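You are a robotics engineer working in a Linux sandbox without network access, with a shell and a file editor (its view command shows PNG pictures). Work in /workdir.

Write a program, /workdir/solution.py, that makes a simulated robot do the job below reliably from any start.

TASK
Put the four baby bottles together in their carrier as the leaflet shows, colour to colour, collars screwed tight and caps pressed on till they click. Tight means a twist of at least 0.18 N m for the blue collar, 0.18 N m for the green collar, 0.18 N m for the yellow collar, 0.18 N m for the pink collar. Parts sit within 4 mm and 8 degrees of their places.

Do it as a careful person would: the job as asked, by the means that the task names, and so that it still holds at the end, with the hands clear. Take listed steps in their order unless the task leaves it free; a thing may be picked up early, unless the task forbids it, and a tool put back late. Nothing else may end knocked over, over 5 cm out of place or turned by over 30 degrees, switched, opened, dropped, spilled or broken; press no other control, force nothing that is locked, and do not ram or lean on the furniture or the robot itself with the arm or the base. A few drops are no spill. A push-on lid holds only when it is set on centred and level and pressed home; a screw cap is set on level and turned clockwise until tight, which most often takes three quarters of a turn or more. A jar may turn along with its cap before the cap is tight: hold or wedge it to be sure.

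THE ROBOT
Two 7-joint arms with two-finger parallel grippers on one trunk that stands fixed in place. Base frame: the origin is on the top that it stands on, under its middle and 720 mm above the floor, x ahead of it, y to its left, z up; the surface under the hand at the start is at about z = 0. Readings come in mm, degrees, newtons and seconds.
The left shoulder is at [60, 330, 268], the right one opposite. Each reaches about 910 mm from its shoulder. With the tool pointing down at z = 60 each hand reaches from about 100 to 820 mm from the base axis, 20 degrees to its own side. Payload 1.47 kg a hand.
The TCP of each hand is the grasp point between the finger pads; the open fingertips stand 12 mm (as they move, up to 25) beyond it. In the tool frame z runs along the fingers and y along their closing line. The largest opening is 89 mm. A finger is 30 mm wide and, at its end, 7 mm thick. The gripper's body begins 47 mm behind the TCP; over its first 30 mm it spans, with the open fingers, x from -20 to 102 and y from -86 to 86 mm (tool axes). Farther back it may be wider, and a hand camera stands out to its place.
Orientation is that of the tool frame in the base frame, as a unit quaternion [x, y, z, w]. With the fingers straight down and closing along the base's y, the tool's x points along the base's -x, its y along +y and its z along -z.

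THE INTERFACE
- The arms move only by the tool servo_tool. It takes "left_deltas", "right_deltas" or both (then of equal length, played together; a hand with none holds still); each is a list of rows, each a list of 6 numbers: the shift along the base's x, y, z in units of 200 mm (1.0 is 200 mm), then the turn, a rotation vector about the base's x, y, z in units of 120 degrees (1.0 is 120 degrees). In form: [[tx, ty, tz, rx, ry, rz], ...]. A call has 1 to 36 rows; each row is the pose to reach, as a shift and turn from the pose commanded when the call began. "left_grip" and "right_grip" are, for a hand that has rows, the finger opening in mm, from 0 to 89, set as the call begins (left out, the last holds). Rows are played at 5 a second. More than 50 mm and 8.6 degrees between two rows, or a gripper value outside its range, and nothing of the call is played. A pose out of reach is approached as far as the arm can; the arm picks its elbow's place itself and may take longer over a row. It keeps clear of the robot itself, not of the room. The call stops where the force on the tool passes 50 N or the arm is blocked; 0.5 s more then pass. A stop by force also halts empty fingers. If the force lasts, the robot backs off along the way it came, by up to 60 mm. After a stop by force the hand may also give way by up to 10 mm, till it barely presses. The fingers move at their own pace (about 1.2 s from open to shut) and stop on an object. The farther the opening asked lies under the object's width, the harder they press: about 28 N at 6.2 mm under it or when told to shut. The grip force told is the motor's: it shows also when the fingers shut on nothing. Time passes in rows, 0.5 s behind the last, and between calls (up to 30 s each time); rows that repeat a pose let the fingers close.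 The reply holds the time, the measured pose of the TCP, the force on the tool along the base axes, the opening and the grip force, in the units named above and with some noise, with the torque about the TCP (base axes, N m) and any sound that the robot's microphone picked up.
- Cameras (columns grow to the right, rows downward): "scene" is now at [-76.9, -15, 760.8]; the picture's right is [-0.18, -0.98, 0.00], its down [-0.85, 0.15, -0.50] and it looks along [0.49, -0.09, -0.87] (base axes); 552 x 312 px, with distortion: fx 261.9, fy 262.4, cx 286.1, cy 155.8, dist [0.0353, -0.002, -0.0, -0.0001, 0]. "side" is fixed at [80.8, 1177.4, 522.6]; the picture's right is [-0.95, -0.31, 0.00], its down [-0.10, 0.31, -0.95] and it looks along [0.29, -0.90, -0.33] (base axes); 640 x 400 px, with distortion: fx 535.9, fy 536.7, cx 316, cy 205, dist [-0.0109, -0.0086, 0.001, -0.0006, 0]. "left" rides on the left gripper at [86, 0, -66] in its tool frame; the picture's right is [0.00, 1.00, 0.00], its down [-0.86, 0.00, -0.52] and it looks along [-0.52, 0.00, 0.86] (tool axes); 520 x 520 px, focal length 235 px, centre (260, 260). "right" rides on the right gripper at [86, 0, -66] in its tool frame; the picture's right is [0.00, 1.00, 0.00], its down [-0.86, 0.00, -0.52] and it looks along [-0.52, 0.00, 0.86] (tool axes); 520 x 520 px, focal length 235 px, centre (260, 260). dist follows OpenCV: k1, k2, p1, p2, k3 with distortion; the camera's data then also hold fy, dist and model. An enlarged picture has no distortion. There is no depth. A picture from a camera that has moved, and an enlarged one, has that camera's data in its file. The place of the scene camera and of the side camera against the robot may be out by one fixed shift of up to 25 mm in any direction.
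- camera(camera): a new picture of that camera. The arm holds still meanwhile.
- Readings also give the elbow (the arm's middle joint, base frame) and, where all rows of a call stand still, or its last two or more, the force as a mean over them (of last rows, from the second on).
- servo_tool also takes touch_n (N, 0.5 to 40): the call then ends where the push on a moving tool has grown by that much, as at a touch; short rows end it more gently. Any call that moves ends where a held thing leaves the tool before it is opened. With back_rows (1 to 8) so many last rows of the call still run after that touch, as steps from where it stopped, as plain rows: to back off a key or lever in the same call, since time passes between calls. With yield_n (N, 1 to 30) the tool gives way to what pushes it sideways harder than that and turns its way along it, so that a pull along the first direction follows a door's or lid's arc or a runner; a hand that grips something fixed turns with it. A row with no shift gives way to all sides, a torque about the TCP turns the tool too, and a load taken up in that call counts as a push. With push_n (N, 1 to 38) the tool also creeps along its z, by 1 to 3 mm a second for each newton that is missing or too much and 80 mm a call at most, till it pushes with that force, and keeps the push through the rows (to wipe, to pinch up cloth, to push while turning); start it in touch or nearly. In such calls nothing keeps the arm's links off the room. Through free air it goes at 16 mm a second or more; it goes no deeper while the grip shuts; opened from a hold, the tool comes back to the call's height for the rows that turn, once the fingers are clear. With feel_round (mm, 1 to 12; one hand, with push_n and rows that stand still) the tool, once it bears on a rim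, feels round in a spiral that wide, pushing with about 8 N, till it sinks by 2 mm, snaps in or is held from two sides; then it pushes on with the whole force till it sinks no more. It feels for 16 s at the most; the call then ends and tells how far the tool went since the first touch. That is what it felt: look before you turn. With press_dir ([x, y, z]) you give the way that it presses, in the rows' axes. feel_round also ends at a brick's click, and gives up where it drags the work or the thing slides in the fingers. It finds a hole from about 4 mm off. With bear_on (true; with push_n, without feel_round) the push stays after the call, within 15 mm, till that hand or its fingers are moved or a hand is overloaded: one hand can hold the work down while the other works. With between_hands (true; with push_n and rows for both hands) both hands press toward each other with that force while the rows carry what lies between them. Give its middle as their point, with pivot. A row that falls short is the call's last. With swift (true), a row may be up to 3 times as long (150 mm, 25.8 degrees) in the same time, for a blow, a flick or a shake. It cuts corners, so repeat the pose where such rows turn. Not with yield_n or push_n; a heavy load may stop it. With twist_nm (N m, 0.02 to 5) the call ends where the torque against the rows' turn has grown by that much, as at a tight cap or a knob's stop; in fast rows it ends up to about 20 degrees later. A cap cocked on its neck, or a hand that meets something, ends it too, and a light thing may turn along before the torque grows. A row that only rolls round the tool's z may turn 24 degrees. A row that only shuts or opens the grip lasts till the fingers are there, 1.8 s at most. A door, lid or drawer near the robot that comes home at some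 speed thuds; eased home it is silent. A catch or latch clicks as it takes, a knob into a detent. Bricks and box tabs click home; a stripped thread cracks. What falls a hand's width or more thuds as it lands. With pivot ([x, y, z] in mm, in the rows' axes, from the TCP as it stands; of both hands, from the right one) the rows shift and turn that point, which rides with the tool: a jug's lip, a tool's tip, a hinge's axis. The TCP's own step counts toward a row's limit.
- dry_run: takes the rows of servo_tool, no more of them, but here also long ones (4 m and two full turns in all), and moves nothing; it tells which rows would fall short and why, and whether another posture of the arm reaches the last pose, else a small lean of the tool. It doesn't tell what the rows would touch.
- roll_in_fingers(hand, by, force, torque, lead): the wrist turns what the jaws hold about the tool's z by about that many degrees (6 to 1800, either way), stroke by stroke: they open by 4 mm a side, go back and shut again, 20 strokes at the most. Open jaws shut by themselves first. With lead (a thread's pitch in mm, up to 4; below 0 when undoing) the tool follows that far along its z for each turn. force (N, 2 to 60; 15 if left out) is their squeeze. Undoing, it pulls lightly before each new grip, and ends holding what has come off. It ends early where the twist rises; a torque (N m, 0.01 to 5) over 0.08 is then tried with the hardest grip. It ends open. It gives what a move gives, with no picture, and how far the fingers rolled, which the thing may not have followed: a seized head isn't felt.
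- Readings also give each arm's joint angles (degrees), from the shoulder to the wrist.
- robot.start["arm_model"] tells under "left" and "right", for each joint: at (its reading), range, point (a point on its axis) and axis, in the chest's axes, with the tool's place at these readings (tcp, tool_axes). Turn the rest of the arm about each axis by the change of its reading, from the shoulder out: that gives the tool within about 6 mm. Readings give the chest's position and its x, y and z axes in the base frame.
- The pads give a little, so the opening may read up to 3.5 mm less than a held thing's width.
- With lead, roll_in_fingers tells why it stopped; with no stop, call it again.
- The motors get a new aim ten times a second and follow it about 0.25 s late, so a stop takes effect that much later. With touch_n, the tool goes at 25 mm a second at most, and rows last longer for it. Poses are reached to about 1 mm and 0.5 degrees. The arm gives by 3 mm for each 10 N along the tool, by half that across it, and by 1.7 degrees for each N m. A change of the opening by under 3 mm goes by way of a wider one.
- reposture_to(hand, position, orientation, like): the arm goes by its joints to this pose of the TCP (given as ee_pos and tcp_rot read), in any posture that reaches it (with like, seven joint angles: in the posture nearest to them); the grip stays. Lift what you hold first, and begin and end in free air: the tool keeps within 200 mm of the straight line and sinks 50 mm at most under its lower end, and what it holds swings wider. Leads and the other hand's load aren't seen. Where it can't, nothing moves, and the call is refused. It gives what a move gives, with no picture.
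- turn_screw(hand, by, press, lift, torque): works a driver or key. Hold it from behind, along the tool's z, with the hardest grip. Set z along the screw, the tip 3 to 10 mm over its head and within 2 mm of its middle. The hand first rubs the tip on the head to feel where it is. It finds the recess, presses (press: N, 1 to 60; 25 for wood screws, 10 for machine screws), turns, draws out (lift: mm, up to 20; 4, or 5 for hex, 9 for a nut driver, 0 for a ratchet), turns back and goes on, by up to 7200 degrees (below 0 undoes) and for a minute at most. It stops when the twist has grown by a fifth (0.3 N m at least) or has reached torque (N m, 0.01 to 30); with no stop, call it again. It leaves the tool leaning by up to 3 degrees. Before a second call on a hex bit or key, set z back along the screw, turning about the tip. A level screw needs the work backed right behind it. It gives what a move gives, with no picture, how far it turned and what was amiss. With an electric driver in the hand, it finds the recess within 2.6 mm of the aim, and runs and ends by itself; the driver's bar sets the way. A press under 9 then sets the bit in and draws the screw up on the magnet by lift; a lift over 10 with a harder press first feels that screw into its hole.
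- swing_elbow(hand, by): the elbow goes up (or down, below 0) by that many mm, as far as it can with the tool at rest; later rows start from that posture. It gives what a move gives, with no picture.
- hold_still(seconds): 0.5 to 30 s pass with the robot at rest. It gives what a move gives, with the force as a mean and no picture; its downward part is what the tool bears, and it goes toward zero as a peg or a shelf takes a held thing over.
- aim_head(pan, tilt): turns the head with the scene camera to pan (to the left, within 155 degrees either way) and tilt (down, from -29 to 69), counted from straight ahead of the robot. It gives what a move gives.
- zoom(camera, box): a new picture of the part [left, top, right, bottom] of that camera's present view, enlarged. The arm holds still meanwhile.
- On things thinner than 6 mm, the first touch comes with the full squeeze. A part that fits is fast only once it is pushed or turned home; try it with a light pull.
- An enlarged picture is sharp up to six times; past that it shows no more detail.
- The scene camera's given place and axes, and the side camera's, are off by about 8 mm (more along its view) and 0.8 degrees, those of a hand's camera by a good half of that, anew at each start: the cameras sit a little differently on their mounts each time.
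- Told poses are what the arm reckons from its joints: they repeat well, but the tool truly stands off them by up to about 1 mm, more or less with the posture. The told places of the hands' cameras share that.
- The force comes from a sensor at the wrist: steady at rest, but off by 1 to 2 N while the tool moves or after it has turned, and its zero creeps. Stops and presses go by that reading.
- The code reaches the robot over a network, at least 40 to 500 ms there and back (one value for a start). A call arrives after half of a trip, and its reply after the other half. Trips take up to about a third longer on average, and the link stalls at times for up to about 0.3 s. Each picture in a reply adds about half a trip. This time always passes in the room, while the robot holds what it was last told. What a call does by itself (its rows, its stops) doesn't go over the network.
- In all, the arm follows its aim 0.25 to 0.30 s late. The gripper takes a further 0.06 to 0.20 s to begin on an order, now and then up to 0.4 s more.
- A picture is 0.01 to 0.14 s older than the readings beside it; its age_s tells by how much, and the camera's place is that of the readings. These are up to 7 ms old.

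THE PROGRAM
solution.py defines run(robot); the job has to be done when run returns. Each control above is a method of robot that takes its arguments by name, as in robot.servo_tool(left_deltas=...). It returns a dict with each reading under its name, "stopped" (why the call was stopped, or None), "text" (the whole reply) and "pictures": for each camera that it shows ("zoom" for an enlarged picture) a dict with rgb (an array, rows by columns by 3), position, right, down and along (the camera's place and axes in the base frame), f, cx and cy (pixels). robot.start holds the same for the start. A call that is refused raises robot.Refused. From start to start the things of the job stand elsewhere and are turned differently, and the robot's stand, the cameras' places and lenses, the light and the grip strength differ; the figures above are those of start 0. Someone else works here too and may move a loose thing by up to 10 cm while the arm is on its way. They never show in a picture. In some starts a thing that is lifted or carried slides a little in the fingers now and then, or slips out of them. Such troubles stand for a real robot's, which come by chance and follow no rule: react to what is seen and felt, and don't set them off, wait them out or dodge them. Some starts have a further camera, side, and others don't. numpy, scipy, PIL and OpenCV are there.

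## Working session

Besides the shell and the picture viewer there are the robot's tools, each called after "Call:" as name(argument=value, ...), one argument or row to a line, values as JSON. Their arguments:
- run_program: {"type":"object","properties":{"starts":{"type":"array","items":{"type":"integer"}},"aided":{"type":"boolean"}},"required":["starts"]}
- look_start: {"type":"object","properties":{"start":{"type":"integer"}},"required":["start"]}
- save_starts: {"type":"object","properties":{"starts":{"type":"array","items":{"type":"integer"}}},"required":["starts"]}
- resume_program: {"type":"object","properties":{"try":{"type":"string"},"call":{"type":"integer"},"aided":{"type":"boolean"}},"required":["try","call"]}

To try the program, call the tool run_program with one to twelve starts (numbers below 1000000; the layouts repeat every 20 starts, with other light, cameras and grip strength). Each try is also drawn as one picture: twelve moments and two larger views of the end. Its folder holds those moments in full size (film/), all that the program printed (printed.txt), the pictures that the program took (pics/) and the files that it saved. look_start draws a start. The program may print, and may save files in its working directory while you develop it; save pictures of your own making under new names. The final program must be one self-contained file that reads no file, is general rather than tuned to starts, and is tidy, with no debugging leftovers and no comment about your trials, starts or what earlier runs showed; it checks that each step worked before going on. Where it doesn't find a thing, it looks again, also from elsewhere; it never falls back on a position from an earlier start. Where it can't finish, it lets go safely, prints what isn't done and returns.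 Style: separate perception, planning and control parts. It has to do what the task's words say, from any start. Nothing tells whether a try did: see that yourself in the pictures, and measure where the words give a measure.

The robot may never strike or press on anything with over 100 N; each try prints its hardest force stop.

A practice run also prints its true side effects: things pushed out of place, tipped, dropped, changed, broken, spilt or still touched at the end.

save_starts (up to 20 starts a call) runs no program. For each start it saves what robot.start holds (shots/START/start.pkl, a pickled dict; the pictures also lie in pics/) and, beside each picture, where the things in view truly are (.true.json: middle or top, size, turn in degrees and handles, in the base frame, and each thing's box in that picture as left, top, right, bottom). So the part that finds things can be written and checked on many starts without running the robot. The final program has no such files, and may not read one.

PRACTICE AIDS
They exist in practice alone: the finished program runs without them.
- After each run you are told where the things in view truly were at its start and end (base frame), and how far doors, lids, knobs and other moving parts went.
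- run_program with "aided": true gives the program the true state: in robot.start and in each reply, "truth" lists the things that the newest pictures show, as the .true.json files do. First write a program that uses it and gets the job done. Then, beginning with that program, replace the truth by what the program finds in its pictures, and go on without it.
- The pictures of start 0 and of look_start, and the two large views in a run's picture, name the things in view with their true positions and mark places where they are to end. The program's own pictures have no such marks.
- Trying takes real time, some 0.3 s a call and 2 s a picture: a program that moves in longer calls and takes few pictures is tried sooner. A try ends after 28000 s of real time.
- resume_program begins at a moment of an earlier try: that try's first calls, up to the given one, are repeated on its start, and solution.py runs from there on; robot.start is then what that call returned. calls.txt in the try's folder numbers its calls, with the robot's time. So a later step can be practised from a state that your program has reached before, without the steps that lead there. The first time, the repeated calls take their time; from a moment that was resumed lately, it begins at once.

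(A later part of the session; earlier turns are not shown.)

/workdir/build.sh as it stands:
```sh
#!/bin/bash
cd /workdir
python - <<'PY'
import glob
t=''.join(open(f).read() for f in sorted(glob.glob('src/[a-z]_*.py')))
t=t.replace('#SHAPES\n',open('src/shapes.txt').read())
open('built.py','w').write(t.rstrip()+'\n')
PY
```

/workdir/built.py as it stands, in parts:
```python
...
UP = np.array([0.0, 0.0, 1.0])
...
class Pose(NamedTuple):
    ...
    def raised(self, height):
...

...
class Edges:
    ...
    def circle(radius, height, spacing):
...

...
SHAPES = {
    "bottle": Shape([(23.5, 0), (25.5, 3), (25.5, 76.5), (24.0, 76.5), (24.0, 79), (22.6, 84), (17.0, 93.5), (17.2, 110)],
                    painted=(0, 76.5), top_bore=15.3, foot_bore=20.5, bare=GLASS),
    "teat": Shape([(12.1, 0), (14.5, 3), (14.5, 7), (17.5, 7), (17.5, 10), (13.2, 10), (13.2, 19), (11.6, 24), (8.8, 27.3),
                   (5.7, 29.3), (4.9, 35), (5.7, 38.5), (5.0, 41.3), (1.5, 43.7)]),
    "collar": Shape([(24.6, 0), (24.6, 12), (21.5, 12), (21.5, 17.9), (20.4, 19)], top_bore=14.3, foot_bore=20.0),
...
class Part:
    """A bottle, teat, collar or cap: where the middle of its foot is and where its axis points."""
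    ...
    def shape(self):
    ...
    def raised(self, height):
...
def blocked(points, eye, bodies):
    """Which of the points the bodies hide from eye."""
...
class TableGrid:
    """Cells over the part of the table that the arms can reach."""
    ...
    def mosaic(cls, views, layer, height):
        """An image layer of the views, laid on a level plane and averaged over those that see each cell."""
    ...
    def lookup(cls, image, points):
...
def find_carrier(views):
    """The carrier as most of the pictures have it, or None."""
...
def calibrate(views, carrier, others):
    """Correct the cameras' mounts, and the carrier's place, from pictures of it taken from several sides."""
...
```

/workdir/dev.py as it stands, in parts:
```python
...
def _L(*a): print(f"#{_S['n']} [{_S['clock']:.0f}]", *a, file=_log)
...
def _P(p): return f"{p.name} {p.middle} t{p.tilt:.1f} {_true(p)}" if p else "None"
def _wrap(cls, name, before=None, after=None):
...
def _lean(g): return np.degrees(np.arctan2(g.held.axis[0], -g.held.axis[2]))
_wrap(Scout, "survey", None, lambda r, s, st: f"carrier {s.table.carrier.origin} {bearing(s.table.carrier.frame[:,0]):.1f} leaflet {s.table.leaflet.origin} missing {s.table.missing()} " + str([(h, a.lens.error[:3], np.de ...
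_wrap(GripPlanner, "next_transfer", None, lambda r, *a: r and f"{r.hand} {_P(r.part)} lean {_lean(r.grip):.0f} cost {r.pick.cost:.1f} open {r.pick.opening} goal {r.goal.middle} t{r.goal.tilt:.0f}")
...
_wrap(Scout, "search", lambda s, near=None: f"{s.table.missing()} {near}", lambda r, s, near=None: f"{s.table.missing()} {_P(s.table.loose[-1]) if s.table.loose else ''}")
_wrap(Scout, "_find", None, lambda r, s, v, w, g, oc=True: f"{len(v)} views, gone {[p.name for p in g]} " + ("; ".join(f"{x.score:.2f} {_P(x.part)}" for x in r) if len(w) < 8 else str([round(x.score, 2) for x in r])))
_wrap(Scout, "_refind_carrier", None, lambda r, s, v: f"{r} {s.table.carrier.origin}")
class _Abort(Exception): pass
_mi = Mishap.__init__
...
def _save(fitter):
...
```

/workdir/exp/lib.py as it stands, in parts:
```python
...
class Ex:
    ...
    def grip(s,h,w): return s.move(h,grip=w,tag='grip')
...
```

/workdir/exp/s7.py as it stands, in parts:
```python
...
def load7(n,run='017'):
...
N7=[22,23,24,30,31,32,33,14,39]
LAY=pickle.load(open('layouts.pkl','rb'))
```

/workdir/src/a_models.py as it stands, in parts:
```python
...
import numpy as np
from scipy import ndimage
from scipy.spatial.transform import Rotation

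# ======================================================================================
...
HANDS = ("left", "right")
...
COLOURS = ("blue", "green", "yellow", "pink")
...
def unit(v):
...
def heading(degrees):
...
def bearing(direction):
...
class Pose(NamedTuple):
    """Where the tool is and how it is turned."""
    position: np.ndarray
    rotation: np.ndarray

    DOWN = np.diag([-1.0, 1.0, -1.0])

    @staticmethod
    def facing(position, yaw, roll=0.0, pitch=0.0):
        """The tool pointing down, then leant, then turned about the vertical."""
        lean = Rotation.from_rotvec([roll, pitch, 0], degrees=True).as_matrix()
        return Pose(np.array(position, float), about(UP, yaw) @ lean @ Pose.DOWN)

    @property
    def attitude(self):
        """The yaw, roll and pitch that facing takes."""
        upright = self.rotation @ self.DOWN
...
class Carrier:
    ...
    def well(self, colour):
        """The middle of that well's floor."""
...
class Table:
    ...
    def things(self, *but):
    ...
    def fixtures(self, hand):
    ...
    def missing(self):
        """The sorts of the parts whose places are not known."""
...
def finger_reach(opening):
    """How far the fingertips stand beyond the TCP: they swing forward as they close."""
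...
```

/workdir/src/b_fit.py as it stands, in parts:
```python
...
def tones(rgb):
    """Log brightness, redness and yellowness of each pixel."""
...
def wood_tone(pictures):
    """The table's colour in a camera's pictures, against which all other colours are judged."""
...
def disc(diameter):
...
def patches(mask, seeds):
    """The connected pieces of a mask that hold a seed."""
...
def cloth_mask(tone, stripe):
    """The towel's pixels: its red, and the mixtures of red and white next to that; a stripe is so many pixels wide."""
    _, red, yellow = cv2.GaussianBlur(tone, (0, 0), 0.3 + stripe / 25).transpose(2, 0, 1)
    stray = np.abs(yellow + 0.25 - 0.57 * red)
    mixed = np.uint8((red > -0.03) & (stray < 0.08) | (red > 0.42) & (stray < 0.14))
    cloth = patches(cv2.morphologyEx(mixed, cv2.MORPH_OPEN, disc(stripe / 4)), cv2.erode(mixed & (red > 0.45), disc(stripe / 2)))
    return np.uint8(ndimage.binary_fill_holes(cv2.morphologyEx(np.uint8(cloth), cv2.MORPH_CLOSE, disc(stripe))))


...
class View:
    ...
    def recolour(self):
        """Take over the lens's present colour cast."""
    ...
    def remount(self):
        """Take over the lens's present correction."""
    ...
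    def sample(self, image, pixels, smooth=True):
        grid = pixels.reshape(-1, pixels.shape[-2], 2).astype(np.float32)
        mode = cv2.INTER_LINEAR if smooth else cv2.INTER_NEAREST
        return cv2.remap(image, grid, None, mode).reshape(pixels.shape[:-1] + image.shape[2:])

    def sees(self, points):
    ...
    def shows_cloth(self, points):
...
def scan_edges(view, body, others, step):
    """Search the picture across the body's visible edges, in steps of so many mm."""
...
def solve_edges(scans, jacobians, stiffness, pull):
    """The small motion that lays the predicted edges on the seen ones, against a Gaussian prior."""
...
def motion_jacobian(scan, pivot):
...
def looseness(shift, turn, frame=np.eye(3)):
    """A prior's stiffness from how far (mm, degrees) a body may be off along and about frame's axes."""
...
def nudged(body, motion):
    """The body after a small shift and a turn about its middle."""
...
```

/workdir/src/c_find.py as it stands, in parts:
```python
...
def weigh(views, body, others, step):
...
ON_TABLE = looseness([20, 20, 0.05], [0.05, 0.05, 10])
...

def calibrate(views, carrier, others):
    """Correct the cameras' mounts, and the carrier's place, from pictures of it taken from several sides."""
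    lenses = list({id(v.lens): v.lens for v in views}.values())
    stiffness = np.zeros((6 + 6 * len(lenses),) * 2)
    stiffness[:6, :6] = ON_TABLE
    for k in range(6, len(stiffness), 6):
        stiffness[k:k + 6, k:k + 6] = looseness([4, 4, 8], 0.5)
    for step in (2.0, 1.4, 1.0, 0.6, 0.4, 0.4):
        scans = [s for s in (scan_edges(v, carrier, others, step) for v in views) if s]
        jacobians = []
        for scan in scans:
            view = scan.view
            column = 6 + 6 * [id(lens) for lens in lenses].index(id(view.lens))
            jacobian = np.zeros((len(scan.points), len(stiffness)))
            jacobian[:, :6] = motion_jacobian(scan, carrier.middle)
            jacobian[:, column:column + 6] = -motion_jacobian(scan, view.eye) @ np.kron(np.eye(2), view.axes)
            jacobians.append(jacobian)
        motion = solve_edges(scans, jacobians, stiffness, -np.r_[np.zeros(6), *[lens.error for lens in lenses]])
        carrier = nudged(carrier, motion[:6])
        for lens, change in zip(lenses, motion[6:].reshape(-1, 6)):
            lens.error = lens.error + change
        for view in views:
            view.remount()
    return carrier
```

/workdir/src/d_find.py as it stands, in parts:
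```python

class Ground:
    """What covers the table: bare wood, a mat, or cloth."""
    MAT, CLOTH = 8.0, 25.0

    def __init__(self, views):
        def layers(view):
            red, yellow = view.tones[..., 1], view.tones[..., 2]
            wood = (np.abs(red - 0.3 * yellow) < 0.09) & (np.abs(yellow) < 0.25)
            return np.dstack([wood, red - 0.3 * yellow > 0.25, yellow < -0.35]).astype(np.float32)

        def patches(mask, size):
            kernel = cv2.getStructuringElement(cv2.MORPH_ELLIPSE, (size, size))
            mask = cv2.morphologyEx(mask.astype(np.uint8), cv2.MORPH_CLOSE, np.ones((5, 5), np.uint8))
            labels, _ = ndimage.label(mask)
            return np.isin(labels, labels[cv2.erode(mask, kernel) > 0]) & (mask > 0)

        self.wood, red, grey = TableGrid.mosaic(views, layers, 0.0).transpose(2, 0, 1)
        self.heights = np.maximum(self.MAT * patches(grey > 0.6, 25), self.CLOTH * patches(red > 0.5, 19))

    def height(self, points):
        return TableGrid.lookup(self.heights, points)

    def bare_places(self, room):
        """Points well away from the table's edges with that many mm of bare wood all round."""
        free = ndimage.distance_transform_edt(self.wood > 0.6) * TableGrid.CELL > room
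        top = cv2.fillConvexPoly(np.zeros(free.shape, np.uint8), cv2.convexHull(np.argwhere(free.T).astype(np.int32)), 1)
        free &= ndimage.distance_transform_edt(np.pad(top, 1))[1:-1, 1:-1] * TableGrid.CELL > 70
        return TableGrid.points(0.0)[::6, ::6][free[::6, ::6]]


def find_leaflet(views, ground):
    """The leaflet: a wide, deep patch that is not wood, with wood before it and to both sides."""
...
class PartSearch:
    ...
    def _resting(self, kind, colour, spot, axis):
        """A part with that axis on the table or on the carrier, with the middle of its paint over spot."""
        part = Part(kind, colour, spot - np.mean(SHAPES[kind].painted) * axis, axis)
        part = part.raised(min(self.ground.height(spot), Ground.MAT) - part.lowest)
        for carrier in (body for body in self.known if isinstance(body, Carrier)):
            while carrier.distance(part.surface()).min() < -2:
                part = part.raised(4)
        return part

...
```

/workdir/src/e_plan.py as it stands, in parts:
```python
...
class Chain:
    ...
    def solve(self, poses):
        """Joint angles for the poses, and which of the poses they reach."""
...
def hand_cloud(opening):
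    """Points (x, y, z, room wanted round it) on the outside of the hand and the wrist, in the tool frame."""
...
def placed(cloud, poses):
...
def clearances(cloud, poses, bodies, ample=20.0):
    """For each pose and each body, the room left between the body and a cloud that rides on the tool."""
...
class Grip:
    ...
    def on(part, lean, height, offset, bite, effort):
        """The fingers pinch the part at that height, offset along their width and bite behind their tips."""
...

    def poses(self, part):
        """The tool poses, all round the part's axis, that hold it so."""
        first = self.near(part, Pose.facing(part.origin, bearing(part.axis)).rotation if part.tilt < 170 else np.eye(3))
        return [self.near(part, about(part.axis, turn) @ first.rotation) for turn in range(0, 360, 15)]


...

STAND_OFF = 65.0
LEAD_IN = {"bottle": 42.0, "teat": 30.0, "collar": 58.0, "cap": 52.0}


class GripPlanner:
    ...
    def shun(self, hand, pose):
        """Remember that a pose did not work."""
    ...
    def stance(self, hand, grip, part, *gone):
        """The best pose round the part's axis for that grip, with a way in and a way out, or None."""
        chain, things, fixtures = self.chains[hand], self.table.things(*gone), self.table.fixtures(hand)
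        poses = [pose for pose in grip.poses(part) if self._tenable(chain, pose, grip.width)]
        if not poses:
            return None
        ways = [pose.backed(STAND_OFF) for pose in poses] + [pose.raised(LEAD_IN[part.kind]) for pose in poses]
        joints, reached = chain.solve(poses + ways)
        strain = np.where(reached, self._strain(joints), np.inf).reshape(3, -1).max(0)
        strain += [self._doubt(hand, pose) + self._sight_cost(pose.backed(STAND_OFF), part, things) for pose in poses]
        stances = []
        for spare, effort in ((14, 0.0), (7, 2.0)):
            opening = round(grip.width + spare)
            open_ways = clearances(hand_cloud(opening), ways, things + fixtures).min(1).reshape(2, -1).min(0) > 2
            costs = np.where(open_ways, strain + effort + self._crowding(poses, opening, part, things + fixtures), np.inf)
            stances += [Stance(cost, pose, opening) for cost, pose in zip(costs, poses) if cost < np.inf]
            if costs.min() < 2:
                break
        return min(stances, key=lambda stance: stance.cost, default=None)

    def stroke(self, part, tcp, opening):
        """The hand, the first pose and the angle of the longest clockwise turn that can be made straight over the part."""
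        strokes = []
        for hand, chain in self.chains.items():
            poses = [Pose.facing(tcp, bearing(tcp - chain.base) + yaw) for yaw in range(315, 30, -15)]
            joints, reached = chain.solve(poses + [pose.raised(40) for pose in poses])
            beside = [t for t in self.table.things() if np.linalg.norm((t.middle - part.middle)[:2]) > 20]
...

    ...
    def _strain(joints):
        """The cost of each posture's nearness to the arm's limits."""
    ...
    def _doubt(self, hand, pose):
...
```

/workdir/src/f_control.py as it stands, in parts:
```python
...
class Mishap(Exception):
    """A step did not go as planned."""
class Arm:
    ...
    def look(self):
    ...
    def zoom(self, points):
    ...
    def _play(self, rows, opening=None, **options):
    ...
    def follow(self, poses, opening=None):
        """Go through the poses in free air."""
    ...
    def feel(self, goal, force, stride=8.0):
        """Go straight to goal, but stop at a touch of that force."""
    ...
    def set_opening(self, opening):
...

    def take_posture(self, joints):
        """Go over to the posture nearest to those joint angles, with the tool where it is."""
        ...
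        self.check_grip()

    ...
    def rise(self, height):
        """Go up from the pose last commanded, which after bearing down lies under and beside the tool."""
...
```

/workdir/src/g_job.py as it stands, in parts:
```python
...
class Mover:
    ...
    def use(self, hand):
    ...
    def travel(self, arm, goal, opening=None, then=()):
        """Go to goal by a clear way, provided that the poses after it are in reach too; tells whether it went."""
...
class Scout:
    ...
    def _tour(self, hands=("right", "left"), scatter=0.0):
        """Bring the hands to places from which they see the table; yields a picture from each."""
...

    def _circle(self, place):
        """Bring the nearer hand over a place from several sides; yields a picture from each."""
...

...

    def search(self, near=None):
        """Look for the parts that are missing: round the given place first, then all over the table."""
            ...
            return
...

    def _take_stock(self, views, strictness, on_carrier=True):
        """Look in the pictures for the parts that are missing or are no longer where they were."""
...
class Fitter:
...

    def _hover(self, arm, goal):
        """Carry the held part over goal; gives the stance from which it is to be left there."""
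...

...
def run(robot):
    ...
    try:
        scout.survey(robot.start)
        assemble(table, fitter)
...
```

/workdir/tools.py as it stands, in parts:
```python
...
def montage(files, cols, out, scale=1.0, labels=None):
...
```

```bash
cd /workdir && python - <<'E'
p='src/b_fit.py'; t=open(p).read()
t=t.replace("cv2.erode(mixed & (red > 0.45), disc(stripe / 2)))","cv2.erode(mixed & (red > 0.42), disc(stripe)))")
open(p,'w').write(t)
p='src/d_find.py'; t=open(p).read()
a=t.index("class Ground:"); b=t.index("    def bare_places")
t=t[:a]+'''class Towel:
    """How high the cloth stands over each cell of the table: what is left of a block that the pictures have carved."""
    LEVELS = np.arange(3.0, 100.0, 6.0)

    def __init__(self, views, parts):
        near = TableGrid.mosaic(views, lambda v: np.dstack([v.cloth] * 2).astype(np.float32), 15.0)[..., 0] > 0.3
        cells = np.argwhere(near)
        points = (TableGrid.points(0.0)[near][:, None] + np.outer(self.LEVELS, UP)).reshape(-1, 3)
        seen, shown = np.zeros((2, len(points)))
        for view in views if len(points) else ():
            plain = view.sees(points) & (np.linalg.norm(view.eye - points, axis=1) < 2.2 * view.eye[2])
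            cloth = view.shows_cloth(points)
            ask = plain & ~cloth
            plain[ask] = ~blocked(points[ask], view.eye, parts)
            seen, shown = seen + plain, shown + (plain & cloth)
        solid = ((shown >= 2) & (shown > 0.8 * seen)).reshape(-1, len(self.LEVELS))
        self.heights = np.zeros(near.shape)
        self.heights[tuple(cells.T)] = (solid * (self.LEVELS + 3)).max(1, initial=0)
        self.heights *= patches(self.heights, cv2.erode(np.uint8(self.heights), disc(9)))
        self.cells = TableGrid.points(0.0)[self.heights > 0]
        self.depths = ndimage.distance_transform_edt(self.heights)[self.heights > 0] * TableGrid.CELL

    @property
    def middle(self):
        return self.cells.mean(0)

    def gap(self, place):
        """How far the cloth is from a place, as seen from above."""
        return np.linalg.norm((self.cells - place)[:, :2], axis=1).min(initial=np.inf)


class Ground:
    """What covers the table: bare wood, a mat, or the towel."""
    MAT = 8.0

    def __init__(self, views):
        def layers(view):
            red, yellow = view.tones[..., 1], view.tones[..., 2]
            return np.dstack([(np.abs(red - 0.3 * yellow) < 0.09) & (np.abs(yellow) < 0.25), yellow < -0.35]).astype(np.float32)

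        self.wood, grey = TableGrid.mosaic(views, layers, 0.0).transpose(2, 0, 1)
        grey = cv2.morphologyEx(np.uint8(grey > 0.6), cv2.MORPH_CLOSE, disc(5))
        self.mats = self.MAT * patches(grey, cv2.erode(grey, disc(25)))
        self.towel = Towel(views, ())

    def height(self, points):
        return np.maximum(TableGrid.lookup(self.mats, points), TableGrid.lookup(self.towel.heights, points))

'''+t[b:]
t=t.replace("free = ndimage.distance_transform_edt(self.wood > 0.6) * TableGrid.CELL > room","free = ndimage.distance_transform_edt((self.wood > 0.6) & (self.towel.heights == 0)) * TableGrid.CELL > room")
t=t.replace("part = part.raised(min(self.ground.height(spot), Ground.MAT) - part.lowest)","part = part.raised(TableGrid.lookup(self.ground.mats, spot) - part.lowest)")
open(p,'w').write(t)
p='src/b_fit.py'; t=open(p).read()
t=t.replace('''        grid = pixels.reshape(-1, pixels.shape[-2], 2).astype(np.float32)
        mode = cv2.INTER_LINEAR if smooth else cv2.INTER_NEAREST
        return cv2.remap(image, grid, None, mode).reshape(pixels.shape[:-1] + image.shape[2:])
''','''        grid = pixels.reshape(-1, pixels.shape[-2], 2).astype(np.float32)
        mode = cv2.INTER_LINEAR if smooth else cv2.INTER_NEAREST
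        return cv2.remap(image, grid, None, mode).reshape(pixels.shape[:-1] + image.shape[2:])
''')
open(p,'w').write(t)
p='src/d_find.py'; t=open(p).read()
t=t.replace('''        cells = np.argwhere(near)
        points = (TableGrid.points(0.0)[near][:, None] + np.outer(self.LEVELS, UP)).reshape(-1, 3)
        seen, shown = np.zeros((2, len(points)))
        for view in views if len(points) else ():
            plain = view.sees(points) & (np.linalg.norm(view.eye - points, axis=1) < 2.2 * view.eye[2])
''','''        points = TableGrid.points(0.0)[near][:, None] + np.outer(self.LEVELS, UP)
        seen, shown = np.zeros((2, *points.shape[:2]))
        for view in views if near.any() else ():
            plain = view.sees(points) & (np.linalg.norm(view.eye - points, axis=2) < 2.2 * view.eye[2])
''').replace('''        solid = ((shown >= 2) & (shown > 0.8 * seen)).reshape(-1, len(self.LEVELS))
        self.heights = np.zeros(near.shape)
        self.heights[tuple(cells.T)] = (solid * (self.LEVELS + 3)).max(1, initial=0)
''','''        self.heights = np.zeros(near.shape)
        self.heights[near] = ((shown >= 2) * (shown > 0.8 * seen) * (self.LEVELS + 3)).max(1)
''')
open(p,'w').write(t)
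E
./build.sh; cat > exp/tw7.py <<'E'
exec(open('exp/s7.py').read())
ims=[];lab=[]
for n in N7:
    V,lens=load7(n); circ=[v for v in V if v.tag=='circle']
    c=B.calibrate(circ,B.find_carrier([v for v in circ if v.focal<240]),())
    for v in V: v.remount()
    W=[v for v in V if v.focal<240 and v.tag in('tour','circle')]; W=W[2:14]+W[-8:]
    parts=[B.Part(k,'blue',np.array(t['centre'])-B.SHAPES[k].height/2*B.UP) for t in LAY[n%20] for k in('collar','cap') if t['name'].endswith(k)]
    for P,extra in (([],[]),(parts,[v for v in V if v.focal<240 and v.tag[0]=='hover' and v.hand=='right'])):
        t0=time.time(); T=B.Towel(W+extra,P); print(n,len(T.cells),T.middle if len(T.cells) else None,T.heights.max(),round(time.time()-t0,2),end=' | ')
        im=cv2.applyColorMap(np.uint8(T.heights*2.5),cv2.COLORMAP_TURBO)[...,::-1].copy(); im=cv2.resize(im,None,fx=4,fy=4,interpolation=cv2.INTER_NEAREST)
        for p in parts: cv2.circle(im,(int(p.origin[1]+902),int(p.origin[0]+122)),25,(255,255,255),1)
        x,y=int(c.origin[0]+120),int(c.origin[1]+900); im=np.pad(im,((0,0),(200,0),(0,0)))
        ims.append(im[x-20:x+320,y+200-720:y+200-370][::-1,::-1].copy()); lab.append(n)
    print()
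tools.montage(ims,6,'view/a.png',0.8,lab)
E
python exp/tw7.py
```

```text
22 1727 [ 472.93 -591.42    0.  ] 102.0 0.21 | 22 1740 [ 473.48 -591.3     0.  ] 102.0 0.27 | 
23 1756 [ 522.72 -542.65    0.  ] 102.0 0.21 | 23 1696 [ 520.62 -543.9     0.  ] 102.0 0.31 | 
24 1341 [ 438.67 -565.26    0.  ] 102.0 0.19 | 24 1387 [ 436.81 -563.66    0.  ] 102.0 0.27 | 
30 1856 [ 523.07 -643.73    0.  ] 102.0 0.21 | 30 1845 [ 524.93 -644.54    0.  ] 102.0 0.26 | 
31 1697 [ 526.9  -597.87    0.  ] 102.0 0.19 | 31 1626 [ 523.35 -598.95    0.  ] 102.0 0.26 | 
32 1780 [ 475.55 -591.97    0.  ] 102.0 0.2 | 32 1772 [ 475.48 -593.06    0.  ] 102.0 0.27 | 
33 1462 [ 548.16 -565.4     0.  ] 102.0 0.18 | 33 1511 [ 544.19 -561.15    0.  ] 102.0 0.25 | 
14 1886 [ 524.1  -743.79    0.  ] 102.0 0.2 | 14 1888 [ 524.16 -743.67    0.  ] 102.0 0.23 | 
39 1924 [ 533.5  -649.64    0.  ] 102.0 0.2 | 39 1753 [ 526.71 -648.05    0.  ] 102.0 0.34 | 
```

View /workdir/view/a.png

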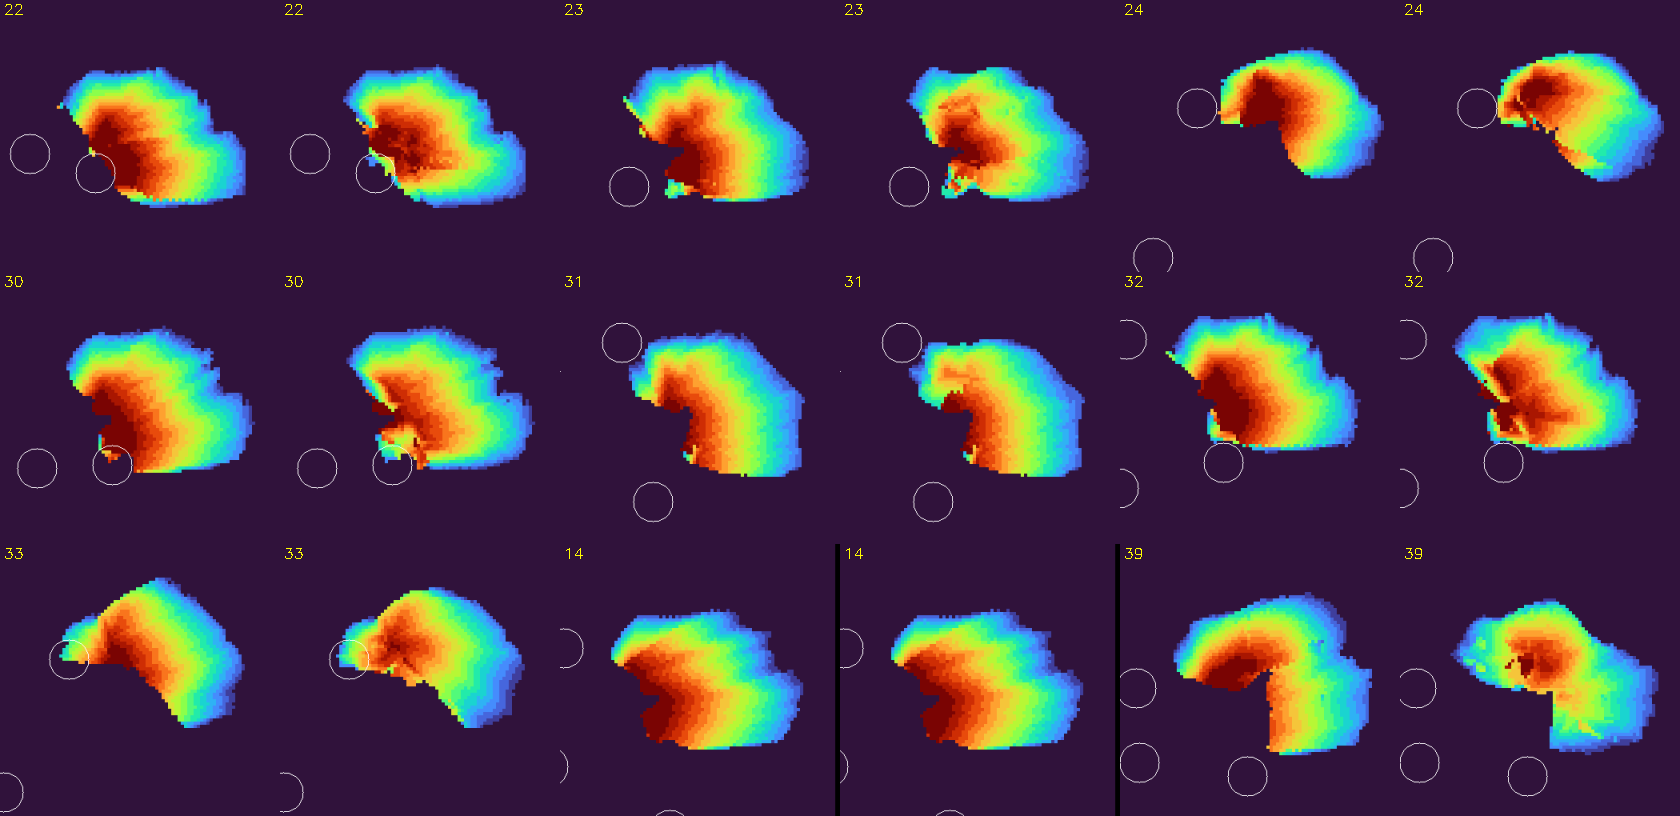

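```bash
cd /workdir && python - <<'E'
p='src/d_find.py'; t=open(p).read()
a=t.index("class Towel:"); b=t.index("class Ground:")
t=t[:a]+'''class Towel:
    """The cells of the table over which the pictures, from whatever side, all show cloth."""
    LEVELS = np.arange(3.0, 30.0, 6.0)

    def __init__(self, views, parts):
        near = TableGrid.mosaic(views, lambda v: np.dstack([v.cloth] * 2).astype(np.float32), 15.0)[..., 0] > 0.3
        points = TableGrid.points(0.0)[near][:, None] + np.outer(self.LEVELS, UP)
        seen, shown = np.zeros((2, *points.shape[:2]))
        for view in views if near.any() else ():
            plain = view.sees(points) & (np.linalg.norm(view.eye - points, axis=2) < 2.2 * view.eye[2])
            cloth = view.shows_cloth(points)
            ask = plain & ~cloth
            plain[ask] = ~blocked(points[ask], view.eye, parts)
            seen, shown = seen + plain, shown + (plain & cloth)
        covered = np.zeros(near.shape, np.uint8)
        covered[near] = (shown > 0.8 * seen).any(1)
        covered = patches(covered, cv2.erode(covered, disc(9)))
        depths = ndimage.distance_transform_edt(covered) * TableGrid.CELL
        self.cells, self.depths = TableGrid.points(0.0)[covered], depths[covered]
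        self.heights = covered * np.minimum(15 + depths, 55)
        self.middle = self.cells.mean(0) if covered.any() else None

    def gap(self, place):
        """How far the cloth is from a place, as seen from above."""
        return np.linalg.norm((self.cells - place)[:, :2], axis=1).min(initial=np.inf)

    def covers(self, points):
        return TableGrid.lookup(self.heights, points) > points[..., 2]


'''+t[b:]
open(p,'w').write(t)

p='src/e_plan.py'; t=open(p).read()
t=t.replace('''    def poses(self, part):
        """The tool poses, all round''','''    def pads(self, opening):
        """Points in the tool frame that the fingertips sweep as they shut."""
        across = np.linspace(self.width - 2, opening + 2, 3) / 2
        return np.array(list(product((-12, -4, 4, 12), [*across, *-across], finger_reach(self.width) - np.arange(0, 21, 7))))

    def poses(self, part):
        """The tool poses, all round''')
t=t.replace('''            open_ways = clearances(hand_cloud(opening), ways, things + fixtures).min(1).reshape(2, -1).min(0) > 2
            costs = np.where(open_ways, strain''','''            open_ways = clearances(hand_cloud(opening), ways, things + fixtures).min(1).reshape(2, -1).min(0) > 2
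            open_ways &= ~self.table.ground.towel.covers(placed(grip.pads(opening), poses)).any(1)
            costs = np.where(open_ways, strain''')
a=t.index("    def stroke(self"); b=t.index("    @staticmethod\n    def _tenable")
t=t[:a]+'''    def _turns(self, hand, places, opening, bodies):
        """Poses, clockwise from one to the next, that point down at the first place, and the cost of each.

        The cost is infinite unless the hand, turned so, can be at all the places."""
        chain = self.chains[hand]
        yaws = bearing(places[0] - chain.base) + np.arange(315, 30, -15)
        poses = [Pose.facing(place, yaw) for place in places for yaw in yaws]
        joints, reached = chain.solve(poses)
        clear = clearances(hand_cloud(opening), poses, bodies + self.table.fixtures(hand)).min(1) > 2
        costs = np.where(reached & clear, self._strain(joints), np.inf).reshape(len(places), -1).max(0)
        return poses[:len(yaws)], costs

    def stroke(self, part, tcp, opening):
        """The hand, the first pose and the angle of the longest clockwise turn that can be made straight over the part."""
        beside = [t for t in self.table.things() if np.linalg.norm((t.middle - part.middle)[:2]) > 20]
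        strokes = []
        for hand in HANDS:
            poses, costs = self._turns(hand, [tcp, tcp + 40 * UP], opening, beside)
            for run in (list(run) for free, run in groupby(range(len(poses)), lambda k: costs[k] < np.inf) if free):
                cost = -len(run) / 4 + costs[run].min() + self._doubt(hand, poses[run[0]]) + (hand == "left")
                strokes.append((cost, hand, poses[run[0]], 15.0 * (len(run) - 1)))
        return min(strokes, key=lambda stroke: stroke[0])[1:] if strokes else None

    def fold(self, place, shift):
        """The hand, and a pose near place, with which the towel can be pinched, lifted and carried by shift; or None."""
        towel = self.table.ground.towel
        spots = towel.cells[towel.depths > 10]
        for spot in spots[np.argsort(np.linalg.norm(spots - place, axis=1))[:600:5]]:
            tcp = spot + finger_reach(PINCH) * UP
            for hand in HANDS:
                poses, costs = self._turns(hand, [tcp, tcp + FOLD * UP, tcp + shift + FOLD / 2 * UP], PINCH, self.table.things())
                cost, pose = min(((cost + self._doubt(hand, pose), pose) for cost, pose in zip(costs, poses)), key=lambda c: c[0])
                if cost < 10:
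                    return hand, pose
        return None

'''+t[b:]
t=t.replace('''STAND_OFF = 65.0
''','''STAND_OFF = 65.0
PINCH, FOLD = 36, 90.0
''')
open(p,'w').write(t)

p='src/f_control.py'; t=open(p).read()
t=t.replace('''    def take_posture(''','''    def pinch(self):
        """Shut the fingers while their tips press lightly on what is under them."""
        self._play(np.zeros((8, 6)), 0, push_n=7)

    def take_posture(''')
open(p,'w').write(t)

p='src/g_job.py'; t=open(p).read()
a=t.index("    def _circle(self"); b=t.index("    def search(self")
t=t[:a]+'''    def _circle(self, place, hand=None):
        """Bring a hand, by default the nearer one, over a place from several sides; yields a picture from each."""
        arm = self.mover.use(hand or HANDS[int(place[1] < 0)])
        base = self.mover.planner.chains[arm.hand].base
        azimuth, radius = bearing(place - base), np.linalg.norm((place - base)[:2])
        yaws = azimuth + np.array([305, 225, 135, 55])
        for yaw in yaws if arm.joints[6] * np.sign(base[1]) > 0 else yaws[::-1]:
            for reach in np.clip(radius, 260, 640) - np.array([0, 80, 160]):
                pose = Pose.facing(base + reach * heading(azimuth) - 40 * heading(yaw) + 220 * UP, yaw)
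                if self.mover.travel(arm, pose, 88):
                    yield arm, arm.look()
                    break

    def survey(self):
        """Look the table over, set the cameras right by the carrier, and find all the things."""
        table, views = self.table, []
        for scatter in (0.0, 0.3, 0.6):
            views += [view for _, view in self._tour(scatter=scatter)]
            for arm in self.mover.arms.values():
                arm.lens.wood = wood_tone([view.picture for view in views if view.lens is arm.lens])
            for view in views:
                view.recolour()
            table.carrier = find_carrier(views)
            if table.carrier:
                break
        else:
            raise Mishap("the carrier is nowhere to be seen")
        table.ground = Ground(views)
        table.leaflet = find_leaflet(views, table.ground)
        for hand in HANDS:
            views += self._calibrate(hand)
        for view in views:
            view.remount()
        table.ground = Ground(views)
        table.leaflet = find_leaflet(views, table.ground)
        self._take_stock(views + self.trace_towel(), 0.0, on_carrier=False)

    def _calibrate(self, hand):
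        """Set that hand's camera right by the carrier; gives the wide pictures taken for it."""
        table = self.table
        for _ in range(3):
            rims = np.array([table.carrier.well(colour) + 55 * heading(a) for colour in COLOURS for a in range(0, 360, 90)])
            views = [view for arm, wide in self._circle(table.carrier.middle, hand) for view in (wide, arm.zoom(rims))]
            self.mover.arms[hand].lens.error = np.zeros(6)
            table.carrier = calibrate(views, find_carrier(views[::2]) or table.carrier)
            if views and min(weigh([view], table.carrier, (), 1.5).score for view in views) > 0.35:
                break
        return views[::2]

    def trace_towel(self):
        """Look at the towel from all sides to tell what it covers; gives the pictures."""
        ground = self.table.ground
        views = [view for _, view in self._circle(ground.towel.middle)] if len(ground.towel.cells) else []
        if views:
            ground.towel = Towel(views, self.table.parts())
        return views

    def look_under_towel(self):
        """After the towel has been moved: find where it lies now and what has come to light."""
        self._take_stock(self.trace_towel(), 0.7)

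'''+t[b:]
t=t.replace("scout.survey(robot.start)","scout.survey()")
t=t.replace('''    def _hover(self, arm, goal):''','''    def fold_towel(self, place, shift):
        """Pinch the towel near place, lift that piece and lay it down that much farther on."""
        plan = self.planner.fold(place, shift)
        if not plan:
            raise Mishap("the towel is not to be got hold of")
        hand, pose = plan
        arm = self.mover.use(hand)
        self.planner.shun(hand, pose)
        if self.mover.travel(arm, pose.raised(FOLD), PINCH, then=[pose]):
            arm.feel(pose.raised(-3), 5)
            arm.pinch()
            arm.rise(40)
            over = Pose(pose.position + shift, pose.rotation)
            arm.follow([pose.raised(FOLD), over.raised(FOLD)])
            arm.feel(over.raised(FOLD / 2), 3)
            arm.set_opening(PINCH + 10)
            arm.follow([over.raised(FOLD + 40)])
            self.scout.look_under_towel()

    def _hover(self, arm, goal):''')
open(p,'w').write(t)

p='src/c_find.py'; t=open(p).read()
a=t.index("def calibrate(")
t=t[:a]+'''def calibrate(views, carrier):
    """Correct a camera's mount, and the carrier's place, from pictures of it taken from several sides."""
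    stiffness = block_diag(ON_TABLE, looseness([4, 4, 8], 0.5))
    for step in (2.0, 1.4, 1.0, 0.6, 0.4, 0.4) if views else ():
        lens = views[0].lens
        for view in views:
            view.remount()
        scans = [s for s in (scan_edges(v, carrier, (), step) for v in views) if s]
        jacobians = [np.c_[motion_jacobian(s, carrier.middle), -motion_jacobian(s, s.view.eye) @ np.kron(np.eye(2), s.view.axes)]
                     for s in scans]
        motion = solve_edges(scans, jacobians, stiffness, -np.r_[np.zeros(6), lens.error])
        carrier, lens.error = nudged(carrier, motion[:6]), lens.error + motion[6:]
    return carrier

'''
open(p,'w').write(t)
p='src/a_models.py'; t=open(p).read()
t=t.replace("from scipy import ndimage\n","from scipy import ndimage\nfrom scipy.linalg import block_diag\n")
open(p,'w').write(t)
p='dev.py'; t=open(p).read()
t=t.replace('_wrap(Scout, "survey", None, lambda r, s, st:','_wrap(Scout, "survey", None, lambda r, s:')
t=t.replace('class _Abort','''_wrap(Scout, "trace_towel", None, lambda r, s: f"{len(r)} views, middle {s.table.ground.towel.middle} cells {len(s.table.ground.towel.cells)} box {(s.table.ground.towel.cells.min(0) + s.table.ground.towel.cells.max(0)) / 2}")
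_wrap(Scout, "_calibrate", None, lambda r, s, h: f"{h} {s.table.carrier.origin} {[round(weigh([v], s.table.carrier, (), 1.5).score, 2) for v in r]}")
_wrap(GripPlanner, "fold", lambda s, place, shift: f"{place} {shift}", lambda r, *a: r and f"{r[0]} {r[1].position} {r[1].attitude}")
class _Abort''')
t=t.replace("str([round(x.score, 2) for x in r])","str([round(float(x.score), 2) for x in r])")
open(p,'w').write(t)
E
cat > exp/e8.py <<'E'
def assemble(table, fitter):
    home = table.ground.towel.middle
    _save(fitter)
    for k in range(2):
        towel = table.ground.towel
        near = min(table.loose, key=lambda p: towel.gap(p.middle))
        _L("NEAR", _P(near), towel.gap(near.middle), table.missing())
        if table.missing():
            worth = np.linalg.norm(towel.cells - home, axis=1) - 0.6 * np.linalg.norm(towel.cells - table.carrier.middle, axis=1)
            place = towel.cells[worth.argmax()]
        elif towel.gap(near.middle) < 35: place = near.middle * [1, 1, 0]
        else: break
        try: fitter.fold_towel(place, 70 * unit(home - place))
        except Mishap: break
        _L("SHIFT", table.ground.towel.middle - home)
E
./mk.sh exp/e8.py
```

```text
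2234 built.py
```

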